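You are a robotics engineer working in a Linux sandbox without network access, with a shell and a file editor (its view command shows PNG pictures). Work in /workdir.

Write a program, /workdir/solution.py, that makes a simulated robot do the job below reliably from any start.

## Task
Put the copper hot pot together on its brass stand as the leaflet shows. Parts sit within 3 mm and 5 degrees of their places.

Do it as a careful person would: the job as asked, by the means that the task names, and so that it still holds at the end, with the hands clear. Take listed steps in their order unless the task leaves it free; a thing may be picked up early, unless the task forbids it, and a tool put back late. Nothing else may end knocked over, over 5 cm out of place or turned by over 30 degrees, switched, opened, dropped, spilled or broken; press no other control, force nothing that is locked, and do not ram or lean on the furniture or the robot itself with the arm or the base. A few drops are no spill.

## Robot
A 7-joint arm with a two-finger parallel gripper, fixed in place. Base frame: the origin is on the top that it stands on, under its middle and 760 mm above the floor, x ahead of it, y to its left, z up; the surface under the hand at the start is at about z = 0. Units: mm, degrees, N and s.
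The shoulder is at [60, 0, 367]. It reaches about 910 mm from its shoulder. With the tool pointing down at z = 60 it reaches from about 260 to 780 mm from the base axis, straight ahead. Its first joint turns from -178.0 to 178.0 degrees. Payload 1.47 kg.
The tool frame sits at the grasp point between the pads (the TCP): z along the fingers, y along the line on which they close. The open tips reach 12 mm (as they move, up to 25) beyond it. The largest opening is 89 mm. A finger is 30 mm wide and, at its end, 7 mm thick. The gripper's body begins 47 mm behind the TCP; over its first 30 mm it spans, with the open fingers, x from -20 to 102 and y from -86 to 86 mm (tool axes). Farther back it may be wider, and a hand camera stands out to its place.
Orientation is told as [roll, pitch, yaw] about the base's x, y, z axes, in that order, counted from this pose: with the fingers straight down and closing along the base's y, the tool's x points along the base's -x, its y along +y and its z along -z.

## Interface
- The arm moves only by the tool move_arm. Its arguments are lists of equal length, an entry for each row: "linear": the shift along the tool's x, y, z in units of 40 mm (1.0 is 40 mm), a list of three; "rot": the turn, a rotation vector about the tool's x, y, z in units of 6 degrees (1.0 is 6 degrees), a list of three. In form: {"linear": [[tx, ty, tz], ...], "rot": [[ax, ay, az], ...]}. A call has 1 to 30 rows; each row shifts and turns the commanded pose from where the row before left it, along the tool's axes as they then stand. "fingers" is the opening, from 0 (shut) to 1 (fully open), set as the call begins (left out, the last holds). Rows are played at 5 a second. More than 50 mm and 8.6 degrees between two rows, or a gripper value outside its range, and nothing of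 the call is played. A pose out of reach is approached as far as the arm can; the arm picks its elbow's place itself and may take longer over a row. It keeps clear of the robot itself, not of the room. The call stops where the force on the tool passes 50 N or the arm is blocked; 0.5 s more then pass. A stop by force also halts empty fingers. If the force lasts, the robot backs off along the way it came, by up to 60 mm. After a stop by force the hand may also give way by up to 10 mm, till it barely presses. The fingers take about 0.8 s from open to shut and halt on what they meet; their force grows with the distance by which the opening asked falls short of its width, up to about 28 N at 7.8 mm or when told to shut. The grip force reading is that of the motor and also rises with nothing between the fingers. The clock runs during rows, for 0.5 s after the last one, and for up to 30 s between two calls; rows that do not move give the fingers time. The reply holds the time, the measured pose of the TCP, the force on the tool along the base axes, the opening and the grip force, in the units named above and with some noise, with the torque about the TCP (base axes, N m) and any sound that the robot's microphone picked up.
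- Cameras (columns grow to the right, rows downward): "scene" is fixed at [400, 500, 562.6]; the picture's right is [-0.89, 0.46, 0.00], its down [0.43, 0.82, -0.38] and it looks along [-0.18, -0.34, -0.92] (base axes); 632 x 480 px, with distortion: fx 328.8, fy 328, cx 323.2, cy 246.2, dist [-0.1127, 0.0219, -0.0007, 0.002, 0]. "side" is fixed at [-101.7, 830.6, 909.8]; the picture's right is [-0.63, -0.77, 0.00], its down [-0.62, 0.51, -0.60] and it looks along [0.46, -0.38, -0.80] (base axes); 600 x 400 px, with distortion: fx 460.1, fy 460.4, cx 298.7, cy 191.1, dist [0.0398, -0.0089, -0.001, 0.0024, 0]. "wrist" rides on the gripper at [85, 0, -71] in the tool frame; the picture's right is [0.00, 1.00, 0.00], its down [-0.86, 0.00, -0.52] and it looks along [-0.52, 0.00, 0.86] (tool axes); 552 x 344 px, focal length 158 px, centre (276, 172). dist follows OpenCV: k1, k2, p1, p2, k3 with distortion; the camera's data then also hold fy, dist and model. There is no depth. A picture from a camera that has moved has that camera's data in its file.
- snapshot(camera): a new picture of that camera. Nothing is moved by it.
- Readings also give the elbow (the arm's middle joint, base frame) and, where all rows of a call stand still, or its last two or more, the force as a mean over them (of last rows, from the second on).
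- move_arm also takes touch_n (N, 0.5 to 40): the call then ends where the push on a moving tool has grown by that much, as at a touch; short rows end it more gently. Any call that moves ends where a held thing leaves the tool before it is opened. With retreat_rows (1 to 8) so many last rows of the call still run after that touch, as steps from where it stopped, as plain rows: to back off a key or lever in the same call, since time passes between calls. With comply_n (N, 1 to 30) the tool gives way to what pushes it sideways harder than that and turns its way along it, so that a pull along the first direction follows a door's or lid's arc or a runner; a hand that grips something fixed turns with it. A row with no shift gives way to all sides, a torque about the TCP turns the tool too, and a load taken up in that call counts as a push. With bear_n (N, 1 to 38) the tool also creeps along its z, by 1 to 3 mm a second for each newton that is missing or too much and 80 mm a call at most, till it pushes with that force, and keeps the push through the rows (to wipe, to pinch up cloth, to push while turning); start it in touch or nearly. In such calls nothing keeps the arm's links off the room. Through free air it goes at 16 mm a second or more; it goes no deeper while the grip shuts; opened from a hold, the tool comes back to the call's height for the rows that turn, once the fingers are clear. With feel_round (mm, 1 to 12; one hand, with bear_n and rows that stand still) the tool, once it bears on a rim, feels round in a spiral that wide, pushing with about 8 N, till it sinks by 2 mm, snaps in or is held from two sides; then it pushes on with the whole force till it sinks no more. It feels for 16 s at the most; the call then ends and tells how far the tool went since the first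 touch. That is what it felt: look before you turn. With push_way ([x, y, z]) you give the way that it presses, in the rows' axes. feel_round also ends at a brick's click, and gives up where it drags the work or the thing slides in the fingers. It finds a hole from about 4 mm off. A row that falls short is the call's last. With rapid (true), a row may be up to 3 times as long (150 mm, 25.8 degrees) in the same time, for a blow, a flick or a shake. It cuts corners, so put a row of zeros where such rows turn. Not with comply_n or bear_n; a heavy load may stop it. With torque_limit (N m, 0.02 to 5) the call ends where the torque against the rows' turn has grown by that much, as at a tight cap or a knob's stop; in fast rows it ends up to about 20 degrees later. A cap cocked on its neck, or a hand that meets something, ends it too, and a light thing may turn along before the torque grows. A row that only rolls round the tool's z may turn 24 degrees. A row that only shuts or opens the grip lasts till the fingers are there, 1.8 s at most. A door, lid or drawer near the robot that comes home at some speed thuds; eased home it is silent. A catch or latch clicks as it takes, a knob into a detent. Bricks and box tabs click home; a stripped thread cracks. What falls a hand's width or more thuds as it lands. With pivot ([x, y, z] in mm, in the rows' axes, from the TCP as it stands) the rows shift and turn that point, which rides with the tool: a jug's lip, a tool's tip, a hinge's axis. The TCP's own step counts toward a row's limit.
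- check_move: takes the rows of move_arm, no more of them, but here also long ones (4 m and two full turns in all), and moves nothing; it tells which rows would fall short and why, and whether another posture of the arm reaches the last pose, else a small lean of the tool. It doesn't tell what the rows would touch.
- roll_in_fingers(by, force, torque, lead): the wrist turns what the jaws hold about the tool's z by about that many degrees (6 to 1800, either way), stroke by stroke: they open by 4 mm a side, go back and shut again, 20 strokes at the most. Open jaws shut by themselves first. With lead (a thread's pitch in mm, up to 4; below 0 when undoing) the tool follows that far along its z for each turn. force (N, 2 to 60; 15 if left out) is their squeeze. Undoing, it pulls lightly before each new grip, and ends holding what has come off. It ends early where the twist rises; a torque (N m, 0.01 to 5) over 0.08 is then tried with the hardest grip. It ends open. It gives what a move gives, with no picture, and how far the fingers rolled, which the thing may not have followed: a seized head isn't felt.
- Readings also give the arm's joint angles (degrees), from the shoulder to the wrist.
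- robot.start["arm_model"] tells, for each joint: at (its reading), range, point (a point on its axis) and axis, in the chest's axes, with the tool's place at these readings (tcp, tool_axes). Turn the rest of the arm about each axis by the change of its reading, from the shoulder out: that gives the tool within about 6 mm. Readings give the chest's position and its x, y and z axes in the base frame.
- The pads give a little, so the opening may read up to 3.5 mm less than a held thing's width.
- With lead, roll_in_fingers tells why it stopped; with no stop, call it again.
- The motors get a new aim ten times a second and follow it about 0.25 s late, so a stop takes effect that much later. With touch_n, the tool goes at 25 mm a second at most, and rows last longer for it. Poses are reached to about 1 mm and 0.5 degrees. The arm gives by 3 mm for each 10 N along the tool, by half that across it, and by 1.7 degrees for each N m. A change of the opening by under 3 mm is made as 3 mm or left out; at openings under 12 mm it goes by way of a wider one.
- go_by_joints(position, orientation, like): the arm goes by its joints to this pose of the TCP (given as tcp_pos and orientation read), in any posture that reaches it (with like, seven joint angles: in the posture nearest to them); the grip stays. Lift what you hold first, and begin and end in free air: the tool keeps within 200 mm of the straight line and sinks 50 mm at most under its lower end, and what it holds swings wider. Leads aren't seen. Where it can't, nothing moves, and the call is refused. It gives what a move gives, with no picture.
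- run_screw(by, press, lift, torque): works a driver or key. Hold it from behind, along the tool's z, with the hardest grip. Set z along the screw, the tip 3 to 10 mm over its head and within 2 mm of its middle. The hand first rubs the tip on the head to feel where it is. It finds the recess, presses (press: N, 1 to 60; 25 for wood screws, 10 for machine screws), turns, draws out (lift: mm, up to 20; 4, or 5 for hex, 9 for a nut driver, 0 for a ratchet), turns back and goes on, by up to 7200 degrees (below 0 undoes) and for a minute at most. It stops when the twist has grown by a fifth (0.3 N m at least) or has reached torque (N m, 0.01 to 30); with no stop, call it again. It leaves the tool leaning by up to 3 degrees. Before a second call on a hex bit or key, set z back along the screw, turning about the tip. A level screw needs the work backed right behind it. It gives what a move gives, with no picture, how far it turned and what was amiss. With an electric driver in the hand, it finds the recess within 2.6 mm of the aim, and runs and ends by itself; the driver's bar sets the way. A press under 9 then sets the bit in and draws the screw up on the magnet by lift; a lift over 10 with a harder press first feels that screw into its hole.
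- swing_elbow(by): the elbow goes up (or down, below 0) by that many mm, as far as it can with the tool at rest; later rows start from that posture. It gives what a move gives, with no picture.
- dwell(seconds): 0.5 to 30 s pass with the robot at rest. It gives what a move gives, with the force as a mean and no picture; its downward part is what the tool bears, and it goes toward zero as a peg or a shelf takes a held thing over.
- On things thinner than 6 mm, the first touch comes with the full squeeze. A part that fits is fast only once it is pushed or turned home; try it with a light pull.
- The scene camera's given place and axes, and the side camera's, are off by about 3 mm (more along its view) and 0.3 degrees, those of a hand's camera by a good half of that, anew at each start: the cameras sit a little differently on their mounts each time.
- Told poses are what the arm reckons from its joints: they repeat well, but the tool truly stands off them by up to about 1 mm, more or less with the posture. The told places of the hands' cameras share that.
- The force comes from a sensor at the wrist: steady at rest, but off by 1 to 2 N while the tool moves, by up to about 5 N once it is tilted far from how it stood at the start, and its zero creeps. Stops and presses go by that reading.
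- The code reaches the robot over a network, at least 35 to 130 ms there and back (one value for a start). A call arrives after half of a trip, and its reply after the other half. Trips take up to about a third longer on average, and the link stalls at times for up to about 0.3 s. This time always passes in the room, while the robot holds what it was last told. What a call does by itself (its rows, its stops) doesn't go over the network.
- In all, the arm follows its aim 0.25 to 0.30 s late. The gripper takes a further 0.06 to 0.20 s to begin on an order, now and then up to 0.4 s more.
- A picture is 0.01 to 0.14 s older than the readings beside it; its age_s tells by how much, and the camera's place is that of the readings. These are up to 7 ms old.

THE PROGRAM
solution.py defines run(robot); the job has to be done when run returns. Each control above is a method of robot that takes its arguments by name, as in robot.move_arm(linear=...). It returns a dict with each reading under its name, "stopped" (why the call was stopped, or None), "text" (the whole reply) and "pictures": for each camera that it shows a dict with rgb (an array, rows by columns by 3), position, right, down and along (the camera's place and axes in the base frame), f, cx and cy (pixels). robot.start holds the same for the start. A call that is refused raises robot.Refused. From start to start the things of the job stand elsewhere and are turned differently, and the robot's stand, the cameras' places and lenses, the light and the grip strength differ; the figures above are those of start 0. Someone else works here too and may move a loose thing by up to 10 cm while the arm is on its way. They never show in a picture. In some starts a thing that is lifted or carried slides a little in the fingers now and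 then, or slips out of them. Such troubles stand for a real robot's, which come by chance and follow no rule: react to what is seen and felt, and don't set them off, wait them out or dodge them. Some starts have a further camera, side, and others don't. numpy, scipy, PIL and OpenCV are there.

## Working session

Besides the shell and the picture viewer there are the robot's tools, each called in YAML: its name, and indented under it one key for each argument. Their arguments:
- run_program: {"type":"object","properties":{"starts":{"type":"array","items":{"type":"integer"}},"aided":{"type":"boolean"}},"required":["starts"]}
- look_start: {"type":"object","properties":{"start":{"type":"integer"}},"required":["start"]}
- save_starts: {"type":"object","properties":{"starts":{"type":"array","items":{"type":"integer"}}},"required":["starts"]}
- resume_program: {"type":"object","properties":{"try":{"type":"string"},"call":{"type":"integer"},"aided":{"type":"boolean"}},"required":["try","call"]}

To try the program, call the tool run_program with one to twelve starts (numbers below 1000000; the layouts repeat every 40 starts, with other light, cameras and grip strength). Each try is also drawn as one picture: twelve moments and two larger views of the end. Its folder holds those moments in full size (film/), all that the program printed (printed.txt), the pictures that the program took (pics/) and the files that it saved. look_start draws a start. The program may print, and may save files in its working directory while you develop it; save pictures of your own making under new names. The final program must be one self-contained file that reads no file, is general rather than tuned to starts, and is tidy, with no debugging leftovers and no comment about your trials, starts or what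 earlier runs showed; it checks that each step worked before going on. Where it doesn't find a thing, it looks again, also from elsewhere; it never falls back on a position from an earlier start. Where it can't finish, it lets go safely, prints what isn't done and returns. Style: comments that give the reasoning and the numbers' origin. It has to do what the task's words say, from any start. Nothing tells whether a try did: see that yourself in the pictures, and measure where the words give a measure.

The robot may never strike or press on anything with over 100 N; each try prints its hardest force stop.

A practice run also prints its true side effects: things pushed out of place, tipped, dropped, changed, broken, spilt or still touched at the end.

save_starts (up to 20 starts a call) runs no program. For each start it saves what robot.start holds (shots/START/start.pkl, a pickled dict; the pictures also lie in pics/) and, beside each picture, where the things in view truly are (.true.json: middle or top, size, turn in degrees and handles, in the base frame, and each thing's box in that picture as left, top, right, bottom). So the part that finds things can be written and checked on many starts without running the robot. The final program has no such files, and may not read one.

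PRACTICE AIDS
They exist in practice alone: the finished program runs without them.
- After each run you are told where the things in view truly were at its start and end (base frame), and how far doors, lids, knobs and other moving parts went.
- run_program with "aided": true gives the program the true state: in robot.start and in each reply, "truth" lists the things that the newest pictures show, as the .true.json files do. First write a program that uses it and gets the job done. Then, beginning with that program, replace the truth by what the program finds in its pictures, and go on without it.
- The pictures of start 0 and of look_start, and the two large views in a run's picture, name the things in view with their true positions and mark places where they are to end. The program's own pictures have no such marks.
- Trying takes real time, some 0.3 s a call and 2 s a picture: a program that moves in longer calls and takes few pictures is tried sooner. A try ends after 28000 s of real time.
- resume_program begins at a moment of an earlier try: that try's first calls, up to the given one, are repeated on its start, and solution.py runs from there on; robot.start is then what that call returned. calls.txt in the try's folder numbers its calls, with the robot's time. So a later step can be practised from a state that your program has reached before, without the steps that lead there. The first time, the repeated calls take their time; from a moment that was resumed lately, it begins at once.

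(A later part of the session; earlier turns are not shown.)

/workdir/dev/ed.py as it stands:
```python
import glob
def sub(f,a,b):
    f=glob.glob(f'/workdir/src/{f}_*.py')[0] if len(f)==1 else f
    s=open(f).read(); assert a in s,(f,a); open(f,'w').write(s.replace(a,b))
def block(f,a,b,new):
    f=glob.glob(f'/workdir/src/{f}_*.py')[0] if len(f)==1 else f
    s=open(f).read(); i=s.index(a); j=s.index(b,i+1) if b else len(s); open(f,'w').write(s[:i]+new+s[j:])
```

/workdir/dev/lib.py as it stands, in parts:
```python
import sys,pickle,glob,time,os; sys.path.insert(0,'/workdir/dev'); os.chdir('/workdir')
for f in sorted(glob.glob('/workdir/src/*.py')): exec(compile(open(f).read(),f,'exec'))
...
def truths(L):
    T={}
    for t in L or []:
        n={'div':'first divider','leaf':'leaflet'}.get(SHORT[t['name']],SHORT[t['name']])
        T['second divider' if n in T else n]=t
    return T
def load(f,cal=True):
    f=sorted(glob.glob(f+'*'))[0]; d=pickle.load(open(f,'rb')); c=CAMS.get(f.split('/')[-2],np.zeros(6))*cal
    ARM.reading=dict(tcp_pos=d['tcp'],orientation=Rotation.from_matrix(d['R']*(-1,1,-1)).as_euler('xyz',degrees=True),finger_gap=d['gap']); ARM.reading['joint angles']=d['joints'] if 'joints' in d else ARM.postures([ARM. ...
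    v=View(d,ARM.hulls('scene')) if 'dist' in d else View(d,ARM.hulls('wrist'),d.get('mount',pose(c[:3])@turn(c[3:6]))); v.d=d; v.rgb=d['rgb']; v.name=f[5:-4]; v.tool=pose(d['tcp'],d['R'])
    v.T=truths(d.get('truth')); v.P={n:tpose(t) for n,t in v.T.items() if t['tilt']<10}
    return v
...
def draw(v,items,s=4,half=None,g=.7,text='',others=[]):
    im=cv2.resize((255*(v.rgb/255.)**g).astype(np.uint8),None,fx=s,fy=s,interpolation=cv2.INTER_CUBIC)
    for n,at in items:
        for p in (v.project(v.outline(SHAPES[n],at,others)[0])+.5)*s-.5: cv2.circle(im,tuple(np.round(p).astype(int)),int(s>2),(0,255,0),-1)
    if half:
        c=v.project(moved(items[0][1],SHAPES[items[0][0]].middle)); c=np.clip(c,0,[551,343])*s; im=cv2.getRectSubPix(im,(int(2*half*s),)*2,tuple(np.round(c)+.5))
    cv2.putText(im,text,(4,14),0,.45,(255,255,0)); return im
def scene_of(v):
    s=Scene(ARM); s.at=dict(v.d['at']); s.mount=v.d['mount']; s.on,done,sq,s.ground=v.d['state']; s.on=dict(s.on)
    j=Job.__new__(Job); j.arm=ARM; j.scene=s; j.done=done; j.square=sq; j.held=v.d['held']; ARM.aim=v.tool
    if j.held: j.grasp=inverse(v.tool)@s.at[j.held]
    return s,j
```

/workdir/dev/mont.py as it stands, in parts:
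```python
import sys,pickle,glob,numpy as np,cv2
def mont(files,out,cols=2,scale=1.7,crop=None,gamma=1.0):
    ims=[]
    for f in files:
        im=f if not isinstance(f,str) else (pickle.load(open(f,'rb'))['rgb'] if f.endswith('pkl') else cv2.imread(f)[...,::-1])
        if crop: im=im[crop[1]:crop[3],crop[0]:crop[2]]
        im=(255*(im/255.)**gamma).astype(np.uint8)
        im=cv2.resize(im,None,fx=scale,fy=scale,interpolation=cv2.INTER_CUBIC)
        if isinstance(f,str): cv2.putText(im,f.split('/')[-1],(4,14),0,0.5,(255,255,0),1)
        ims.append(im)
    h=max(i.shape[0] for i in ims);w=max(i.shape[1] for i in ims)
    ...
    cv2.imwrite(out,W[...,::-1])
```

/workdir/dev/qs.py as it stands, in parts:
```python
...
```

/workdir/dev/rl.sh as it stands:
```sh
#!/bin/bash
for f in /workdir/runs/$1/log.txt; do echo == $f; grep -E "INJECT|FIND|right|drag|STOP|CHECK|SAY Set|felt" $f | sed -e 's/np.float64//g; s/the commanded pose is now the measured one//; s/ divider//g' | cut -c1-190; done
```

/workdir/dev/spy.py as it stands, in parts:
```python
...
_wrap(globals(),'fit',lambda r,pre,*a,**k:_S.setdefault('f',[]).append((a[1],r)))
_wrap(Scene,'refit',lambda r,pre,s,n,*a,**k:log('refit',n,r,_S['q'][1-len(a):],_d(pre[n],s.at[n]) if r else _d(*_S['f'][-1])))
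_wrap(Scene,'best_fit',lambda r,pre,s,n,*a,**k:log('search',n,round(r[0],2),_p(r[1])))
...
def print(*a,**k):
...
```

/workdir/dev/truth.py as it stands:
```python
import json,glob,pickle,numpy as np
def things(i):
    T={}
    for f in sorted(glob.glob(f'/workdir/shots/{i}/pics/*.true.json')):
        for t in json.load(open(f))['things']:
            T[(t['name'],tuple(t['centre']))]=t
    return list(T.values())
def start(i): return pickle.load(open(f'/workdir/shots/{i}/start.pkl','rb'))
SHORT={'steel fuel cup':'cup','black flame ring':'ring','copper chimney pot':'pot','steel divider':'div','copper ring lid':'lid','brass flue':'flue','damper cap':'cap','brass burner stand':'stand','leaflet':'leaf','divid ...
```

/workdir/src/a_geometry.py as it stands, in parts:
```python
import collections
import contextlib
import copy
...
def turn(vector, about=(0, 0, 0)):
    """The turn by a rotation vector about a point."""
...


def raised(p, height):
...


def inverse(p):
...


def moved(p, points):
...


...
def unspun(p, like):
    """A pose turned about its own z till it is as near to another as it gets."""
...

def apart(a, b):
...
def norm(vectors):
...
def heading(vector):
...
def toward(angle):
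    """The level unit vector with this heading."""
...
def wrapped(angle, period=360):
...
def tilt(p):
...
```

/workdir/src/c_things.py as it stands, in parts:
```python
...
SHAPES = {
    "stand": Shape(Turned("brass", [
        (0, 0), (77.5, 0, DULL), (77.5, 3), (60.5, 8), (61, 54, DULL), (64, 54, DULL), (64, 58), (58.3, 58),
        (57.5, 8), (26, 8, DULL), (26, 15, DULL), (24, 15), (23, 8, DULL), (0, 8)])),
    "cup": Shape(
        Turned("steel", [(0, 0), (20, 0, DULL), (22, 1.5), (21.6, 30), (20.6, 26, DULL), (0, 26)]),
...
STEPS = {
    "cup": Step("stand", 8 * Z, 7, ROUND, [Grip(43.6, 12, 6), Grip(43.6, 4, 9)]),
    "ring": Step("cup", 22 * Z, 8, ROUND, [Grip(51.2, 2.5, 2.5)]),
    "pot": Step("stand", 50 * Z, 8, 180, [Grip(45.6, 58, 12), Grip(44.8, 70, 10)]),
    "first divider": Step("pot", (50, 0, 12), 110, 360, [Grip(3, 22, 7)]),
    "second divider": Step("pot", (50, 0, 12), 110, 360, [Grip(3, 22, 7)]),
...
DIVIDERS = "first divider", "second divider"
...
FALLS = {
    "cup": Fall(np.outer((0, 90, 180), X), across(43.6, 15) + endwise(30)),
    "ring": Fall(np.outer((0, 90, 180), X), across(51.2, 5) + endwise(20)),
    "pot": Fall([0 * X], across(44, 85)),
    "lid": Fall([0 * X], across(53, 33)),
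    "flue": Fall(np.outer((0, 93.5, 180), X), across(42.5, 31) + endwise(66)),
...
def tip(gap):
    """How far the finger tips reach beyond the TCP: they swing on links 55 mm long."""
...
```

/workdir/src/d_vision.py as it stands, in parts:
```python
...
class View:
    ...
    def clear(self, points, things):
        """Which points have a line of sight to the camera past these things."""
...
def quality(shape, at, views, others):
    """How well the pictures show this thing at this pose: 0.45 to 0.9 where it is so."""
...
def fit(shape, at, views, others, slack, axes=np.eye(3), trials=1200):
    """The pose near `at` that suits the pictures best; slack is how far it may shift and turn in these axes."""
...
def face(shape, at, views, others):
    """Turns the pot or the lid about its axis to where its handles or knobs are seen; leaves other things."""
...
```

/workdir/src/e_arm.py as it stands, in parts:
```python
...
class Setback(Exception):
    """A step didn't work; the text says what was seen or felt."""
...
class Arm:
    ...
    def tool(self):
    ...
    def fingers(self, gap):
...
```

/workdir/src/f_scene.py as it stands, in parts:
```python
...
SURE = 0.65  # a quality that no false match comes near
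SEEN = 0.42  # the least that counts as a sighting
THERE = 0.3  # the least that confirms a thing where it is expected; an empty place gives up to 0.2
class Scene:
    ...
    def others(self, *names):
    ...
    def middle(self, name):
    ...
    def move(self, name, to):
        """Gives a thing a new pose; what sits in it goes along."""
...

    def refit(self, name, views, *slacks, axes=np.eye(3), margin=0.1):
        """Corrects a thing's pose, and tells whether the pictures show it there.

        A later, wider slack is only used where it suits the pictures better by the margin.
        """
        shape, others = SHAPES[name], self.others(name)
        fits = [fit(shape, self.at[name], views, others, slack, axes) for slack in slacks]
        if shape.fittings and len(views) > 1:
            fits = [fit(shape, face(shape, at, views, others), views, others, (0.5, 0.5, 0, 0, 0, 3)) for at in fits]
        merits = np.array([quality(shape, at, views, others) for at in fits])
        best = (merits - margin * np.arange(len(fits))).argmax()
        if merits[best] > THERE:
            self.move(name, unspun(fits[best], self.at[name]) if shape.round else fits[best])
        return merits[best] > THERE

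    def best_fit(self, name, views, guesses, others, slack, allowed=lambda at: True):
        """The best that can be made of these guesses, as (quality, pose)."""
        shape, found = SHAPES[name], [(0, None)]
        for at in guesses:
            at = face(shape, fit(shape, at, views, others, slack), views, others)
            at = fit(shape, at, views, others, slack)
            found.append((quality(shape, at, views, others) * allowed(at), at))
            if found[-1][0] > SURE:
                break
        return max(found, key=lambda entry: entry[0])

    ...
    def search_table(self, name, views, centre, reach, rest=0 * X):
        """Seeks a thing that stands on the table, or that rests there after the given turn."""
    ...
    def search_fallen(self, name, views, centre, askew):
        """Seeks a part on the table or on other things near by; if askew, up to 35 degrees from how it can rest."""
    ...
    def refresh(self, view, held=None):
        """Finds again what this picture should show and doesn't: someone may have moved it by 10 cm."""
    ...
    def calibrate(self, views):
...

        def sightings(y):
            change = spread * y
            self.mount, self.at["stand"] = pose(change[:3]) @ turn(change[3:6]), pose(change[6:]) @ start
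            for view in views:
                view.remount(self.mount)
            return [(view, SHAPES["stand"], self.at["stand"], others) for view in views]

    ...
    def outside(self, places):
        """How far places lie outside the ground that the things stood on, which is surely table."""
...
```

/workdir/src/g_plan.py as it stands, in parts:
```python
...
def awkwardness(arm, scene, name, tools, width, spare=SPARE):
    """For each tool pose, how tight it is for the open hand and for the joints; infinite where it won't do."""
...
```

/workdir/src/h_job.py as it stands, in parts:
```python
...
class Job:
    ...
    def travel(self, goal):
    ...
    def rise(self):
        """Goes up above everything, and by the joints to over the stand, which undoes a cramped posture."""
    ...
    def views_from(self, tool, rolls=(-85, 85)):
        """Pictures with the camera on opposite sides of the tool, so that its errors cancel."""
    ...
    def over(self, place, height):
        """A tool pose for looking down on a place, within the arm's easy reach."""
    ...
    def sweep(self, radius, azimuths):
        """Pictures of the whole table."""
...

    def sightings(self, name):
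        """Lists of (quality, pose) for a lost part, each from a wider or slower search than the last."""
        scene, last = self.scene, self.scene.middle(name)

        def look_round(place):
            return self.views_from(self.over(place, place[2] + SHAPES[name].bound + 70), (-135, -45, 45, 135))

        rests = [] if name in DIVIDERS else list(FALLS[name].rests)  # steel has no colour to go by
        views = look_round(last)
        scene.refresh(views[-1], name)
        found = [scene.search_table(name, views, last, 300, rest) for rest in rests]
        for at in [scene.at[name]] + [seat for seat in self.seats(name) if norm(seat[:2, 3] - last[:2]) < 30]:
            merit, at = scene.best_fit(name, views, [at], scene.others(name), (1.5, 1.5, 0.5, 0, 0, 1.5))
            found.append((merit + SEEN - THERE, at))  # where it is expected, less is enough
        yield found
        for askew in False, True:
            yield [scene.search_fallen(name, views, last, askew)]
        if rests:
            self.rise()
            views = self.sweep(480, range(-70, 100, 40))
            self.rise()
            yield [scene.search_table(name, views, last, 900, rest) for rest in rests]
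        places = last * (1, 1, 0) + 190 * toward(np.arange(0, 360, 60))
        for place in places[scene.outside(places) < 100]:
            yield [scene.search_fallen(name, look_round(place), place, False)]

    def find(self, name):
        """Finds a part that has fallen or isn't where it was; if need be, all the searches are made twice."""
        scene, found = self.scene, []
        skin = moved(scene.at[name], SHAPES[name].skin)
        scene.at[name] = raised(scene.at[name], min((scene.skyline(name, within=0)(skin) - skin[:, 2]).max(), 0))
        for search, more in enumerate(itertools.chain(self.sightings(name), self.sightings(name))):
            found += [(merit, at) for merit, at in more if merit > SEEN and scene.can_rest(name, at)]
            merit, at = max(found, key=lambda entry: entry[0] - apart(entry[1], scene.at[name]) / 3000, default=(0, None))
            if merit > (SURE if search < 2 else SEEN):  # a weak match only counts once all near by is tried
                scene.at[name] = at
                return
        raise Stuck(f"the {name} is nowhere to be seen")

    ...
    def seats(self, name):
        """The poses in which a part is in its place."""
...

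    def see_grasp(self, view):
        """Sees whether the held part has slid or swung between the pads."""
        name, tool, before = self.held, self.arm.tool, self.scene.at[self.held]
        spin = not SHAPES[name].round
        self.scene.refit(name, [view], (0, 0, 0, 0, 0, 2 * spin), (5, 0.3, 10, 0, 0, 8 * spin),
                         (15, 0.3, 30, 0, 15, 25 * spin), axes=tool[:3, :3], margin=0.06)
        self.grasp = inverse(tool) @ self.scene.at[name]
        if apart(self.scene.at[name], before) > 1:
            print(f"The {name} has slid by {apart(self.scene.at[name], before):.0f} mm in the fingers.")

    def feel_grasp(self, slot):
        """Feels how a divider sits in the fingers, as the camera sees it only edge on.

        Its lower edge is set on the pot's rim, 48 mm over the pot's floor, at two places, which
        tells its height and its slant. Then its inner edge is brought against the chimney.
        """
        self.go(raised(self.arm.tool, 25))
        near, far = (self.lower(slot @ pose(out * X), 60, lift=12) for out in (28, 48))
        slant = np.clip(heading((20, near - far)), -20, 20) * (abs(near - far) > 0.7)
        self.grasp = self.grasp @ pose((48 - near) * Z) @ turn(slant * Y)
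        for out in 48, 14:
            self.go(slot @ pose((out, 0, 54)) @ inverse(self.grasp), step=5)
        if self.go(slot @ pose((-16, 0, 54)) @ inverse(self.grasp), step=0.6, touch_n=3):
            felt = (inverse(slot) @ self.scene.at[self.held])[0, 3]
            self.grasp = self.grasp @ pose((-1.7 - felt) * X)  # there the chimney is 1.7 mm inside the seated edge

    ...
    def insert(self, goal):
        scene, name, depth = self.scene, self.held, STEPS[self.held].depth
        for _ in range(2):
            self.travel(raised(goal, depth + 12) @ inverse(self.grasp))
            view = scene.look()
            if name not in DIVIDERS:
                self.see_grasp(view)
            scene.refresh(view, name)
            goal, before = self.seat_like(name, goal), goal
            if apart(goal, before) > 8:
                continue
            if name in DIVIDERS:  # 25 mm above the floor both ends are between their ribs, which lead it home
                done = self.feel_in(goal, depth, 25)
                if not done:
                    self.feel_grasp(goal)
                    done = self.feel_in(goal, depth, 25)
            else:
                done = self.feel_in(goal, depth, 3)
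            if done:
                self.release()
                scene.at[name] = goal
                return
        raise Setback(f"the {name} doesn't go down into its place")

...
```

View /tmp/a.png

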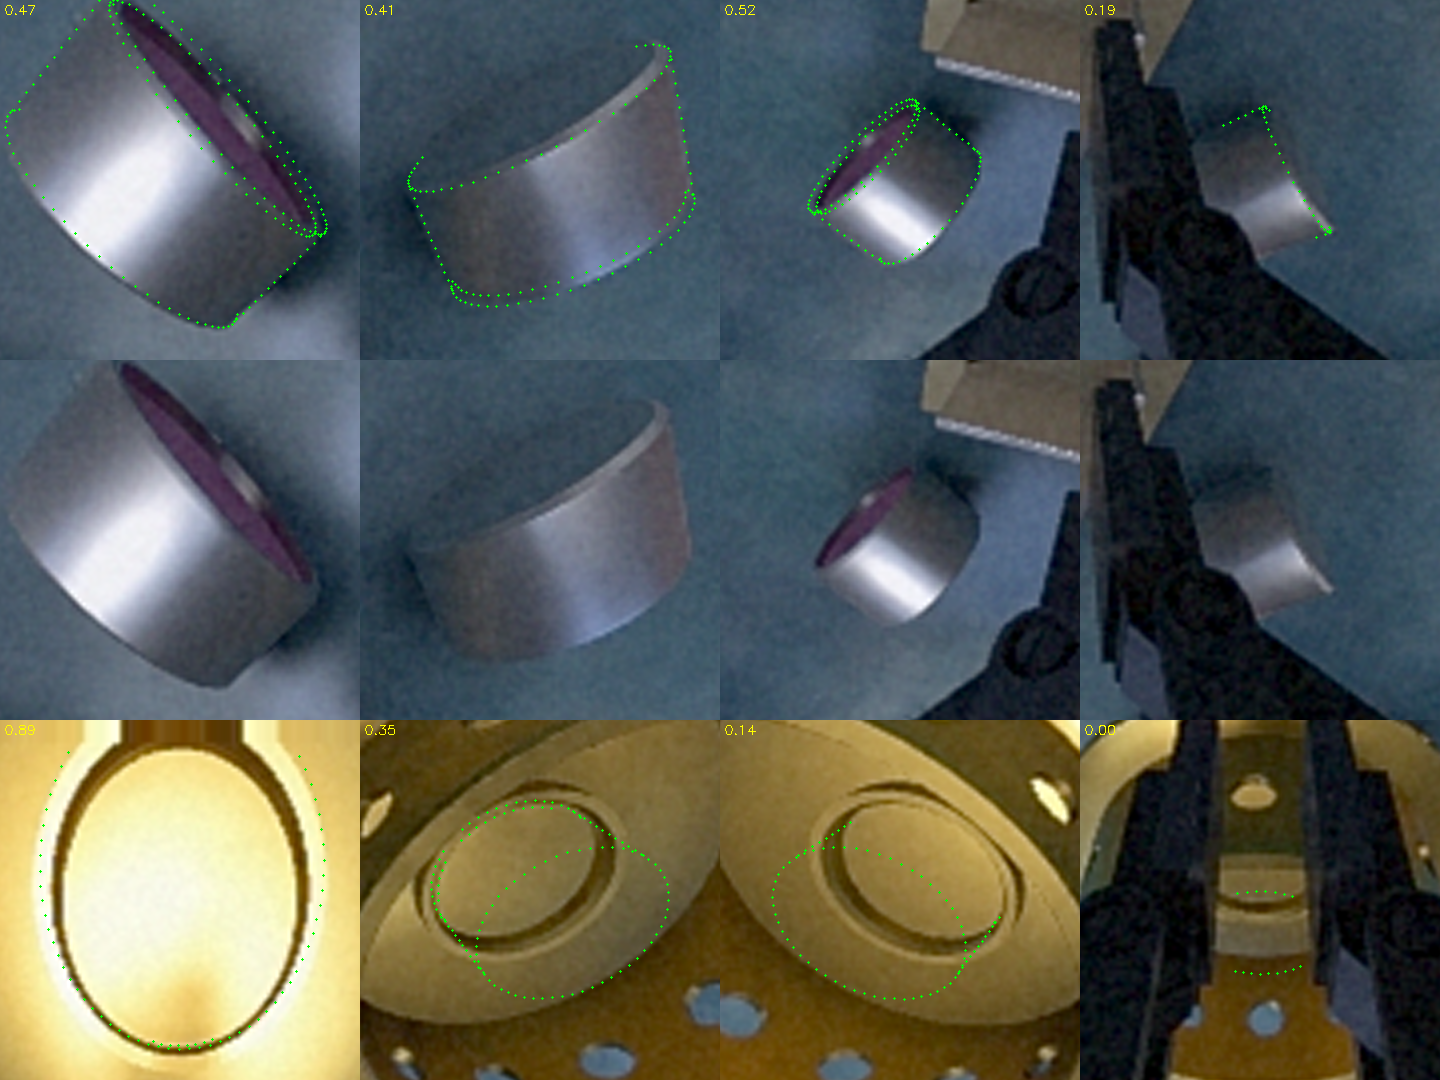

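```bash
cd /workdir && python dev/qs.py '02[78]*'; cat > dev/t11.py <<'E'
from lib import *
ims=[]
for i in 56,57:
    v=load(f'runs/028_start42/v_{i:03d}'); s,j=scene_of(v); at=s.at['lid']
    print(v.T['lid'],s.middle('lid'),v.tool[:3,3], heading(v.tool[:,0]))
    ims.append(draw(v,[('lid',at)],s=2,others=s.others('lid')))
pads=moved(v.tool,(tip(52)-8)*Z)
for a in range(-60,61,15):
    g=turn(a*v.tool[:3,1],pads)@at
    f=fit(SHAPES['lid'],g,[v],s.others('lid'),(10,.3,10,0,10,8),v.tool[:3,:3])
    print(a,quality(SHAPES['lid'],f,[v],s.others('lid')),tilt(f),moved(f,SHAPES['lid'].middle))
cv2.imwrite('/tmp/a.png',np.vstack(ims)[...,::-1])
E
cd dev && python t11.py; sed -n '176,182p' ../runs/028_start42/calls.txt | cut -c1-200; grep -h HOVER ../runs/02*/log.txt | grep -v "tilt [012] " | cut -c1-120
```

```text
between cup 0.48/0.70; pot 0.63/0.76; flue 0.62/0.77; cap 0.58/0.72; ring 0.60/0.74; divider 0.47/0.68; lid 0.77/0.85
check stand 0.00/0.00; cup 0.82/0.85; pot 0.76/0.80; flue 0.49/0.50; cap 0.76/0.78
insert cup 0.70/0.82; pot 0.07/0.77; flue 0.62/0.71; cap 0.34/0.42; ring 0.56/0.76; lid 0.21/0.78
refresh cup 0.09/0.09; pot 0.81/0.81
review stand 0.00/0.85; cup 0.83/0.86; ring 0.71/0.77; pot 0.54/0.77; divider 0.42/0.46; lid 0.75/0.79; flue 0.54/0.70; cap 0.69/0.76
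survey leaflet 0.40/0.62; stand 0.74/0.83; pot 0.64/0.70; lid 0.70/0.81; rack 0.59/0.72; cup 0.60/0.79; flue 0.67/0.77; cap 0.49/0.64; ring 0.54/0.63
take cup 0.48/0.80; pot 0.63/0.82; flue 0.73/0.87; cap 0.82/0.89; ring 0.41/0.73; rack 0.75/0.84; divider 0.54/0.68; lid 0.83/0.87
{'name': 'copper ring lid', 'centre': [199.0, -91.0, 19.0], 'size': [164.0, 164.0, 37.0], 'yaw': -96.0, 'tilt': 0, 'foot_top_z': [0.0, 37.0]} [198.41 -90.76  18.45] [201.9 -92.3  51.6] -21.099999999999987
{'name': 'copper ring lid', 'centre': [311.0, -298.0, 190.0], 'size': [164.0, 164.0, 37.0], 'yaw': -98.0, 'tilt': 26, 'foot_top_z': [130.0, 250.0]} [ 304.12 -295.06  189.88] [ 307.7 -297.   223. ] -21.4
-60 0.07018815984081928 66.14795027021964 [ 291.59 -290.21  202.25]
-45 0.08314128608371091 46.66813530035976 [ 285.39 -287.86  196.69]
-30 0.1348901024992039 30.98209971529332 [ 301.48 -294.03  193.89]
-15 0.14166629635901906 18.135978161628984 [ 308.72 -296.93  194.67]
0 0.24676301703284095 3.1876125056458386 [ 305.94 -295.66  178.94]
15 0.7052156956344156 25.594554916339078 [ 310.05 -297.06  190.25]
30 0.7046793045302712 25.61793474259916 [ 310.07 -297.09  190.3 ]
45 0.11878082361052476 52.25155757890338 [ 317.12 -300.23  185.82]
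60 0.15206598245554123 53.0231520761891 [ 315.36 -299.5   206.07]
176 442.9 s snapshot
177 444.9 s move_arm
178 444.9 s snapshot
179 449.8 s move_arm
180 449.8 s snapshot
181 452.2 s move_arm
182 453.2 s move_arm
[014 t165 c86] HOVER cup true-bel [ 0.1 -1.3  0.9] tilt 3 yaw -107
[020 t131 c60] HOVER ring true-bel [ 1.1 -0.8  0. ] tilt 3 yaw -144
[027 t171 c82] HOVER pot true-bel [ 0.8  1.  -0.2] tilt 6 yaw 85
[028 t234 c129] HOVER pot true-bel [-1.1  0.3  1.8] tilt 3 yaw -51
[013 t80 c39] HOVER pot true-bel [ 1.3  0.7 -0.3] tilt 5 yaw 85
[080 t882 c277] HOVER pot true-bel [1.1 0.4 0.4] tilt 3 yaw 130
[057 t450 c180] HOVER lid true-bel [ 7.2  0.2 -2. ] tilt 26 yaw -98
[043 t362 c172] HOVER second divider true-bel [7.2 0.6 4.5] tilt 15 yaw 174
[028 t179 c85] HOVER pot true-bel [37.3 -0.1 18.5] tilt 26 yaw 137
```

View /tmp/a.png

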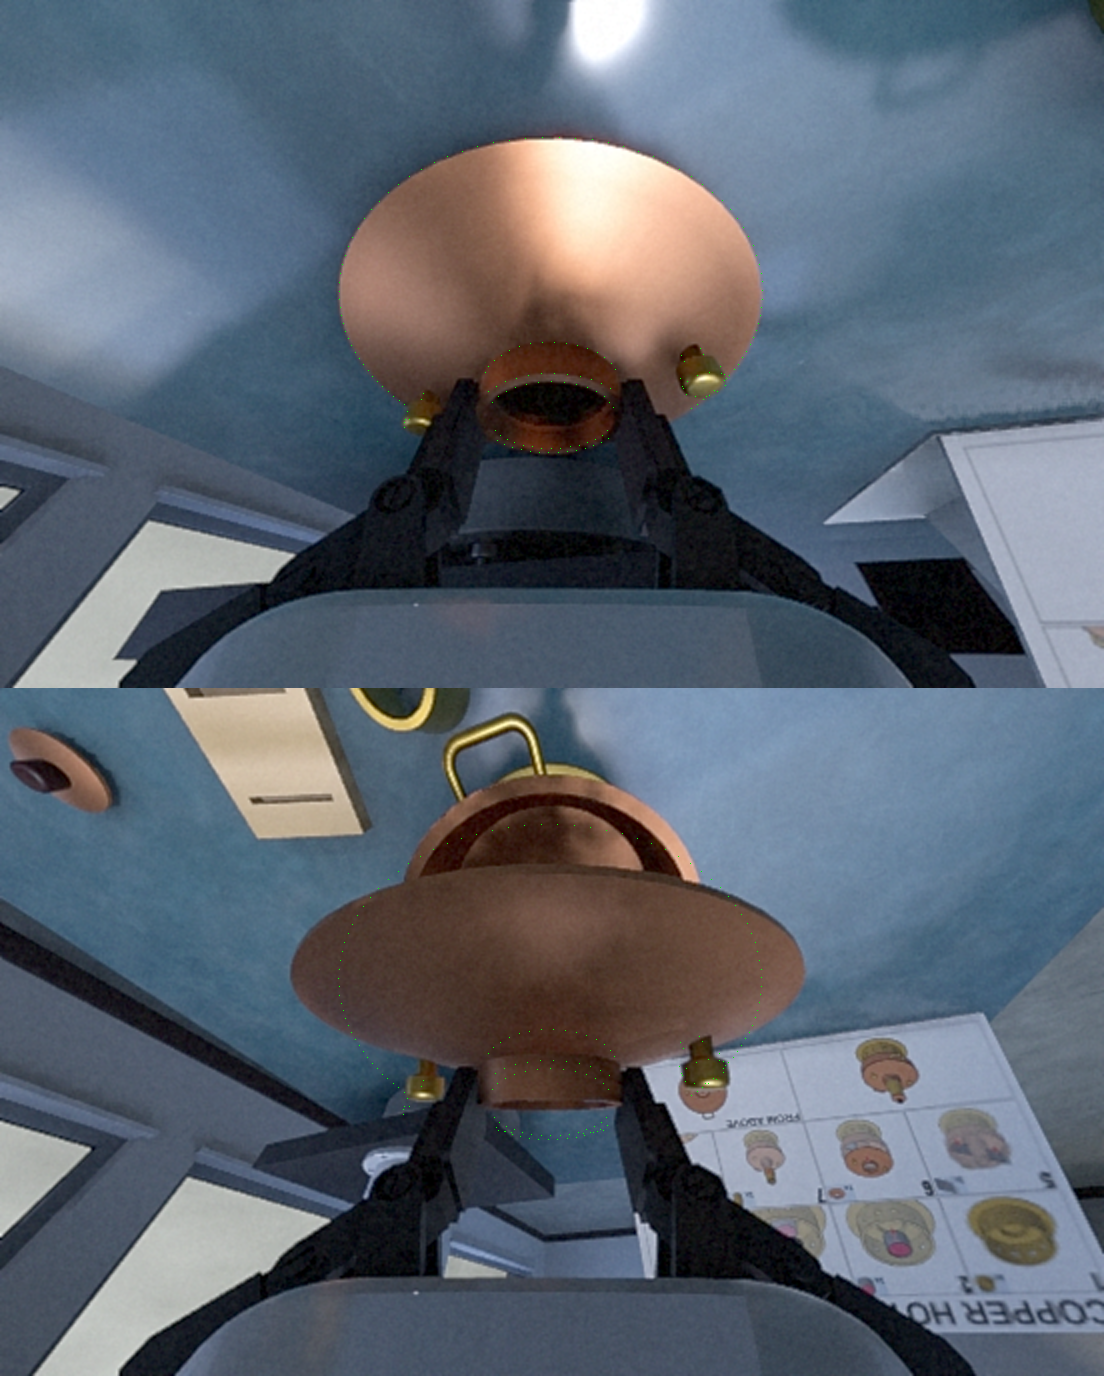

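```bash
cd /workdir && cat > /tmp/e.py <<'E'
import sys; sys.path.insert(0,'/workdir/dev')
from ed import *
block('f','    def refit(','    def best_fit(','''    def refit(self, name, views, *slacks, axes=np.eye(3), margin=0.1, elsewhere=()):
        """Corrects a thing's pose, and tells whether the pictures show it there.

        A later, wider slack is only used where it suits the pictures better by the margin; the
        same goes for the poses listed as elsewhere, which are tried last.
        """
        shape, others = SHAPES[name], self.others(name)
        fits = [fit(shape, self.at[name], views, others, slack, axes) for slack in slacks]
        fits += [fit(shape, at, views, others, slacks[-1], axes) for at in elsewhere]
        if shape.fittings and len(views) > 1:
            fits = [fit(shape, face(shape, at, views, others), views, others, (0.5, 0.5, 0, 0, 0, 3)) for at in fits]
        merits = np.array([quality(shape, at, views, others) for at in fits])
        best = (merits - margin * np.minimum(range(len(fits)), len(slacks))).argmax()
        if merits[best] > THERE:
            self.move(name, unspun(fits[best], self.at[name]) if shape.round else fits[best])
        return merits[best] > THERE

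''')
block('h','    def see_grasp(','    def feel_grasp(','''    def see_grasp(self, view):
        """Sees whether the held part has slid or swung between the pads. Tells by what angle it has swung."""
        scene, name, tool = self.scene, self.held, self.arm.tool
        before, spin, pads = scene.at[name], not SHAPES[name].round, moved(tool, (tip(self.arm.gap) - 8) * Z)
        scene.refit(name, [view], (0, 0, 0, 0, 0, 2 * spin), (5, 0.3, 10, 0, 0, 8 * spin),
                    (15, 0.3, 30, 0, 15, 25 * spin), axes=tool[:3, :3], margin=0.06,
                    elsewhere=[turn(angle * tool[:3, 1], pads) @ before for angle in (-40, -22, 22, 40)])
        self.grasp = inverse(tool) @ scene.at[name]
        if apart(scene.at[name], before) > 1:
            print(f"The {name} has slid by {apart(scene.at[name], before):.0f} mm in the fingers.")
        return tilt(inverse(before) @ scene.at[name])

''')
sub('/workdir/dev/spy.py',"_S['q'][1-len(a):]","_S['q'][1-len(a)-len(k.get('elsewhere',())):]")
E
python /tmp/e.py; cat > dev/t12.py <<'E'
from lib import *
_q=quality; Q=[]
def quality(*a): r=_q(*a); Q.append(round(float(r),2)); return r
import lib; lib.quality=quality
fs=sorted(glob.glob('runs/02[78]*/v_*_insert.pkl'))[int(sys.argv[1])::2]
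for f in fs:
    v=load(f[:-4]); s,j=scene_of(v); n=j.held
    if n in DIVIDERS: continue
    Q.clear(); a=j.see_grasp(v); t=v.T.get(n)
    if t and (a>3 or t['tilt']>3 or max(Q[3:])>max(Q[:3])+.05 or norm(t['centre']-s.middle(n))>2.5): print(f,n,Q,round(a,1),t['tilt'],t['centre']-s.middle(n),flush=True)
E
cd dev; (python t12.py 0 & python t12.py 1; wait) | grep -v "^The"
```

```text
runs/027_start37/v_083_insert.pkl cap [0.43, 0.32, 0.2, 0.36, 0.34, 0.32, 0.51] 0.0 0 [ 0.4  -1.1  -1.08]
runs/027_start39/v_109_insert.pkl cap [0.3, 0.34, 0.19, 0.27, 0.18, 0.3, 0.41] 0.0 0 [-0.42 -0.06  0.47]
runs/028_start42/v_057_insert.pkl lid [0.08, 0.21, 0.21, 0.15, 0.15, 0.7, 0.7] 25.6 26 [ 0.96 -0.92 -0.24]
runs/028_start75/v_062_insert.pkl cap [0.36, 0.37, 0.34, 0.47, 0.48, 0.33, 0.4] 0.0 0 [-0.83  0.78  0.45]
runs/028_start77/v_084_insert.pkl cap [0.46, 0.43, 0.45, 0.23, 0.47, 0.46, 0.59] 0.0 0 [-0.83 -1.27 -0.38]
runs/028_start79/v_027_insert.pkl pot [-0.03, -0.02, 0.07, 0.03, -0.01, 0.32, 0.27] 35.6 26 [  7.8  -16.17  11.1 ]
runs/028_start79/v_103_insert.pkl cap [0.41, 0.39, 0.45, 0.51, 0.36, 0.4, 0.29] 0.0 0 [ 0.7  -0.55  0.54]
runs/028_start78/v_074_insert.pkl cap [0.38, 0.41, 0.38, 0.34, 0.43, 0.41, 0.36] 0.0 0 [-1.97  1.46 -0.69]
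```

```bash
cd /workdir && sed -n '/^\[026/,/CHECK pot/p' runs/028_start79/log.txt | sed 's/np.float64//g' | cut -c1-150 | head -20; cat > dev/t11.py <<'E'
from lib import *
ims=[]; n='pot'
for i in 26,27:
    v=load(f'runs/028_start79/v_{i:03d}'); s,j=scene_of(v); at=s.at[n]
    print(v.T[n],s.middle(n),v.tool[:3,3], heading(v.tool[:,0]),tilt(v.tool),v.d['gap'])
    ims.append(draw(v,[(n,at)],s=2,others=s.others(n)))
pads=moved(v.tool,(tip(45)-8)*Z)
for a in range(0,50,8):
    g=turn(a*v.tool[:3,1],pads)@at
    f=fit(SHAPES[n],g,[v],s.others(n),(10,.3,10,0,10,8),v.tool[:3,:3])
    print(a,quality(SHAPES[n],f,[v],s.others(n)),tilt(f),moved(f,SHAPES[n].middle))
cv2.imwrite('/tmp/a.png',cv2.resize(np.hstack(ims),None,fx=.6,fy=.6,interpolation=cv2.INTER_AREA)[...,::-1])
E
cd dev && python t11.py
```

```text
[026 t175 c82] take pot True q 0.77 gap 46.0 [0.4, 2.4, 2.2]
[026 t175 c82]   grasp [-0.4  0.3 81.3] true-bel [ 0.8 -0.9  0. ] tilt 0 yaw 88
[027 t179 c84] refit pot False [-0.03, -0.02, 0.07] [  6.9 -14.2 -24. ] [ 3.5  1.7 -6.7]
[028 t179 c85] search flue 0.42 [ 449.9 -293.     0. ] yaw 0.6 tilt 0.0
[028 t179 c85] HOVER pot true-bel [37.3 -0.1 18.5] tilt 26 yaw 137
[028 t179 c86] STOP stopped in row 3: the held thing left the tool; the commanded pose is now the measured one [304.0, -295.7, 156.4] [0.0, 0.2, -0.4]
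[028 t182 c86] SAY Setback with the pot: the held thing left the tool.
[032 t208 c97] search pot 0.18 [ 360.2 -389.6    0. ] yaw -40.2 tilt 0.0
[032 t208 c97] search pot 0.05 [ 307.8 -297.4   55.4] yaw -87.7 tilt 0.2
[032 t208 c97] search pot 0.06 [ 304.3 -297.    47.7] yaw 91.3 tilt 0.0
[032 t208 c97] search pot 0.14 [ 358.7 -388.4   -0. ] yaw 54.1 tilt 0.0
[032 t208 c97] search pot 0.6 [ 341.8 -360.6   37.5] yaw -26.6 tilt 40.7
[032 t208 c97] FIND pot [ 341.8 -360.6   37.5] yaw -26.6 tilt 40.7 true-bel [-0.3 -1.2 -0. ] tilt 40 yaw 152 cpu 146
[034 t249 c101] refit stand True [0.84] [-0.4  0.2  0.1] [0. 0. 0.]
[034 t249 c101] right pot 1.0 ((18.0), (22.0), [[-1.0, 64.0, 11.0], [-10.0, -26.0, -2.0]], '[ 110. -325.    0.] yaw -45.0 tilt 0.0')
[036 t278 c106] refit pot True [0.62, 0.63] [ 0.1 -0.3 -0.5] [ 0.  -0.  -0.1]
[037 t290 c111] take pot True q 0.63 gap 44.4 [-0.6, 0.0, -0.1]
[037 t290 c111]   grasp [-32.   -0.8  94.1] true-bel [-0.5 -0.3 -0.5] tilt 40 yaw 152
[037 t301 c116] lower pot 1.8 [-0.8, 1.0, -2.8] True gap 44.0 off [ 0.6 -0.2]
[041 t328 c129] search pot 0.78 [ 109.9 -325.3    0. ] yaw -46.1 tilt 0.0
{'name': 'copper chimney pot', 'centre': [238.0, -511.0, 56.0], 'size': [164.0, 207.0, 112.0], 'yaw': 88.0, 'tilt': 0, 'foot_top_z': [0.0, 112.0]} [ 236.88 -510.72   56.02] [ 237.4 -511.2   81.3] -62.50000000000002 179.7999999999984 46.0
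{'name': 'copper chimney pot', 'centre': [320.0, -330.0, 124.0], 'size': [164.0, 207.0, 112.0], 'yaw': 137.0, 'tilt': 26, 'foot_top_z': [23.0, 225.0]} [ 304.15 -296.27  142.52] [ 304.7 -296.7  167.8] -64.9 179.8585786796598 40.8
0 0.03632412692958268 6.838472735121275 [ 308.89 -306.12  133.18]
8 0.026400730245198987 4.646621681660273 [ 308.57 -305.7   134.38]
16 -0.0154097455085444 6.3538858455975475 [ 305.36 -298.94  141.21]
24 0.09129780602354326 12.475620095219096 [ 311.12 -311.21  135.24]
32 0.11372821927696464 38.815104426853964 [ 309.37 -307.6   135.8 ]
40 0.0855761426435002 34.73223410024497 [ 303.96 -295.73  152.92]
48 0.13200186403913972 48.99557910437788 [ 308.86 -306.22  133.36]
```

View /tmp/a.png

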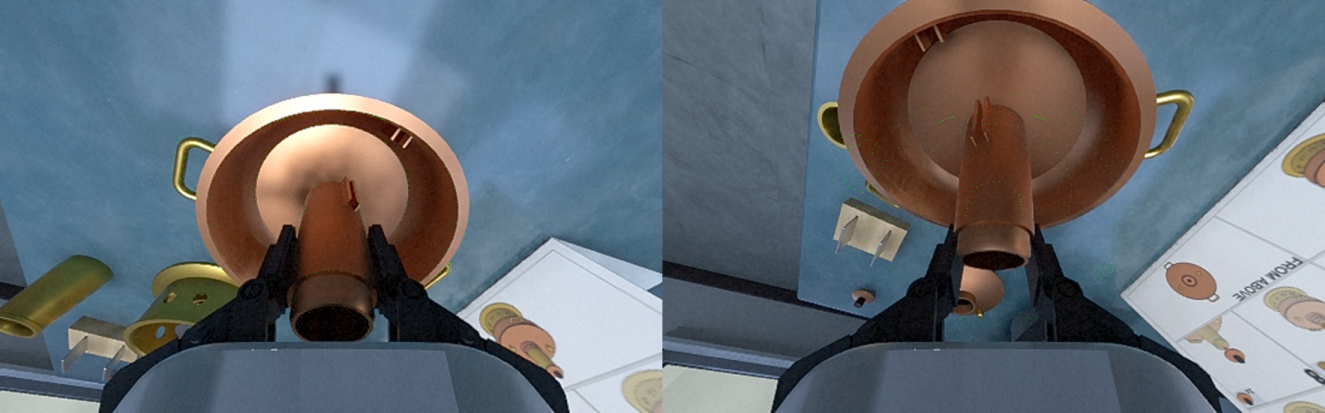

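```bash
cd /workdir && cat > /tmp/e.py <<'E'
import sys; sys.path.insert(0,'/workdir/dev')
from ed import *
sub('f','''        A later, wider slack is only used where it suits the pictures better by the margin; the
        same goes for the poses listed as elsewhere, which are tried last.
''','''        A later, wider slack is only used where it suits the pictures better by the margin, and
        one of the poses listed as elsewhere only where it beats the last slack by twice that.
''')
sub('f','''        best = (merits - margin * np.minimum(range(len(fits)), len(slacks))).argmax()
''','''        best = (merits - margin * np.r_[:len(slacks), [len(slacks) + 1] * len(elsewhere)]).argmax()
''')
block('h','    def see_grasp(','    def feel_grasp(','''    def see_grasp(self, view, goal):
        """Sees whether the held part has slid or swung between the pads, and can still be brought to the goal."""
        arm, scene, name, tool = self.arm, self.scene, self.held, self.arm.tool
        before, spin, pads = scene.at[name], not SHAPES[name].round, moved(tool, (tip(arm.gap) - 8) * Z)
        seen = scene.refit(name, [view], (0, 0, 0, 0, 0, 2 * spin), (5, 0.3, 10, 0, 0, 8 * spin),
                           (15, 0.3, 30, 0, 15, 25 * spin), axes=tool[:3, :3], margin=0.06,
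                           elsewhere=[turn(angle * tool[:3, 1], pads) @ before for angle in (-40, -22, 22, 40)])
        if not seen and name != "cap":  # the cap shows only faintly against the lid's copper
            raise Setback(f"the {name} isn't seen between the fingers")
        self.grasp = inverse(tool) @ scene.at[name]
        if apart(scene.at[name], before) > 1:
            print(f"The {name} has slid by {apart(scene.at[name], before):.0f} mm in the fingers.")
        if tilt(inverse(before) @ scene.at[name]) > 8:
            if awkwardness(arm, scene, name, [goal @ inverse(self.grasp)], round(arm.gap))[0] == np.inf:
                raise Setback(f"the {name} has swung too far in the fingers")
            self.travel(raised(goal, STEPS[name].depth + 12) @ inverse(self.grasp))

''')
sub('h','self.see_grasp(view)','self.see_grasp(view, goal)')
block('h','    def sightings(','    def find(','''    def sightings(self, name):
        """Lists of (quality, pose) for a lost part, each from a wider or slower search than the last."""
        scene, shape, last = self.scene, SHAPES[name], self.scene.middle(name)

        def look_round(place):
            return self.views_from(self.over(place, place[2] + shape.bound + 70), (-135, -45, 45, 135))

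        def confirmed(*found):  # a faint match is judged by pictures from all round it
            merit, at = max(found, key=lambda entry: entry[0], default=(0, None))
            if THERE < merit < SURE:
                merit, at = scene.best_fit(name, look_round(moved(at, shape.middle)), [at], scene.others(name),
                                           (4, 4, 1, 1, 1, 8))
            return [(merit, at)]

        rests = [] if name in DIVIDERS else list(FALLS[name].rests)  # steel has no colour to go by
        views = look_round(last)
        scene.refresh(views[-1], name)
        expected = [scene.at[name]] + [seat for seat in self.seats(name) if norm(seat[:2, 3] - last[:2]) < 30]
        found = [scene.best_fit(name, views, [at], scene.others(name), (1.5, 1.5, 0.5, 0, 0, 1.5)) for at in expected]
        found = [(merit + SEEN - THERE, at) for merit, at in found]  # where it is expected, less is enough
        yield found + confirmed(*[scene.search_table(name, views, last, 300, rest) for rest in rests])
        for askew in False, True:
            yield confirmed(scene.search_fallen(name, views, last, askew))
        if rests:
            self.rise()
            views = self.sweep(480, range(-70, 100, 40))
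            self.rise()
            yield confirmed(*[scene.search_table(name, views, last, 900, rest) for rest in rests])
        places = last * (1, 1, 0) + 190 * toward(np.arange(0, 360, 60))
        for place in places[scene.outside(places) < 100]:
            yield confirmed(scene.search_fallen(name, look_round(place), place, False))

''')
E
python /tmp/e.py; grep -n "fell short" -B6 runs/028_start45/log.txt | cut -c1-200 | sed 's/np.float64//g'; sed -n '148,157p;282,290p' runs/028_start45/calls.txt
```

```text
55-[043 t326 c134] search first divider 0.84 [418.4 157.3   2.3] yaw 138.6 tilt 90.0
56-[043 t326 c134] FIND first divider [418.4 157.3   2.3] yaw 138.6 tilt 90.0 true-bel [-0.2 -1.   0.3] tilt 90 yaw 139 cpu 1
57-[043 t326 c134] right first divider 64.5 ((37.0), (52.0), [[142.0, 34.0, 5.0], [34.0, 91.0, -148.0]], '[ 575. -115.    0.] yaw 15.0 tilt 0.0')
58-[045 t350 c140] refit first divider True [0.83, 0.83] [ 0.2 -0.1  0.2] [ 0.  0. -0.]
59-[046 t367 c150] take first divider True q 0.83 gap 52.4 [-2.6, 0.8, 2.2]
60-[046 t367 c150]   grasp [-11.   -0.   39.4] true-bel [-0.3  0.3  0.9] tilt 90 yaw 139
61:[046 t379 c155] SAY Setback with the first divider: the arm fell short.
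--
87-[073 t707 c272] search first divider 0.07 [ 575.8 -202.7    5.5] yaw -112.0 tilt 18.9
88-[073 t707 c272] search first divider 0.84 [ 566.8 -231.6    2.1] yaw -78.8 tilt 90.0
89-[073 t707 c272] FIND first divider [ 566.8 -231.6    2.1] yaw -78.8 tilt 90.0 true-bel [-0.4 -0.5  0.1] tilt 90 yaw -79 cpu 35
90-[075 t749 c278] refit pot True [0.8] [-0.1 -0.1  0.1] [ 0.   0.  -0.3]
91-[075 t749 c278] right first divider 28.7 ((30.0), (60.0), [[-14.0, 82.0, -23.0], [-2.0, -63.0, -0.0]], '[ 665. -175.    0.] yaw -105.0 tilt 0.0')
92-[077 t770 c285] refit first divider True [0.87, 0.87] [-0.1  0.3  0. ] [ 0.   0.  -0.6]
93:[077 t774 c288] SAY Setback with the first divider: the arm fell short.
148 365.3 s move_arm
149 367.3 s move_arm
150 367.3 s snapshot
151 371.0 s move_arm
152 371.9 s swing_elbow
153 375.5 s move_arm
154 376.4 s swing_elbow
155 378.7 s move_arm
156 379.6 s move_arm
157 380.7 s move_arm
282 765.9 s snapshot
283 769.6 s move_arm
284 770.5 s swing_elbow
285 770.5 s snapshot
286 771.5 s move_arm
287 772.8 s swing_elbow
288 773.6 s move_arm
289 775.0 s move_arm
290 776.8 s move_arm
```

```bash
cd /workdir && cat > dev/t13.py <<'E'
from lib import *
for d in sorted(glob.glob('runs/'+sys.argv[1])):
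    fs=sorted(glob.glob(d+'/v_*_calibrate.pkl')); last=sorted(glob.glob(d+'/v_*_review.pkl'))
    if not fs or not last: continue
    a=pickle.load(open(fs[0],'rb')); b=pickle.load(open(last[-1],'rb')); T=truths(a['truth']); U=truths(b['truth'])
    for f in sorted(glob.glob(d+'/v_*_sweep.pkl')): T={**truths(pickle.load(open(f,'rb'))['truth']),**T}
    y=T['stand']['yaw']
    print(d[5:],y,'square',round(wrapped(a['state'][2]-y,180),1),'leaf',round(wrapped(T['leaflet']['yaw']-y,180)),[round(wrapped(U[n]['yaw']-y,180)) for n in ('stand','pot','lid') if n in U])
E
cd dev; python t13.py '02[078]*'
```

```text
028_start42 85.0 square -0.3 leaf -2 [0, -4, -2]
028_start44 175.0 square 0.2 leaf 14 [-2, -1, -2]
028_start45 130.0 square -0.0 leaf -3 [0, -1, -1]
028_start46 130.0 square 0.5 leaf 5 [0, 1, 0]
028_start51 85.0 square 0.1 leaf -14 [0, -1, -2]
028_start66 130.0 square -0.2 leaf 2 [0, 0, 0]
028_start75 130.0 square 0.2 leaf 2 [0, 0, -1]
028_start77 130.0 square -0.3 leaf -12 [0, 1, 1]
028_start78 175.0 square -0.5 leaf -3 [0, -1, 0]
028_start79 85.0 square 0.0 leaf 14 [0, 0, 1]
```

```bash
cd /workdir && cat > /tmp/e.py <<'E'
import sys; sys.path.insert(0,'/workdir/dev')
from ed import *
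sub('a','import collections\n','''"""Puts the copper hot pot together on its brass stand.

The leaflet's order is: fuel cup, flame ring, pot, two dividers, lid, flue and damper cap.

There is no depth, so every thing has a model, whose outline is laid on the hand camera's pictures.
The arm first looks the whole table over, and measures the camera's mount on the stand. Then, for
each part, it picks a grip that has room at both ends of the move, looks at the part from two
sides, takes it, carries it low, looks how it sits in the fingers, lowers it by touch, and checks
from two sides that it is in its place. A part that has been moved or has fallen is sought, stood
up again if need be, and brought anew.
"""
import collections
''')
E
python /tmp/e.py; awk 'length>120{print FILENAME":"FNR": "$0}' src/*.py
```

```text
src/d_vision.py:254:     merit, colour = np.zeros((len(places), len(stances))), COLOURS.index(shape.solids[0].colour.replace("steel", "glint"))
src/d_vision.py:273:     points = inside + np.cross(ahead, Z) * np.arange(90, 450, 4)[:, None, None] + ahead * np.arange(-400, 400, 20)[:, None]
src/e_arm.py:60:             frames[:, :3, :3] = frames[:, :3, :3] @ Rotation.from_rotvec(np.outer(change, axis), degrees=True).as_matrix()
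src/e_arm.py:76:             step = np.linalg.solve(effect @ effect.transpose(0, 2, 1) + 20 * np.eye(7), effect @ error[..., None])[..., 0]
src/h_job.py:143:             merit, at = max(found, key=lambda entry: entry[0] - apart(entry[1], scene.at[name]) / 3000, default=(0, None))
src/h_job.py:284:             return [pose(radius * toward(angle)) for radius, pitch in ((1.2, 60), (2.4, 40)) for angle in range(0, 360, pitch)]
```

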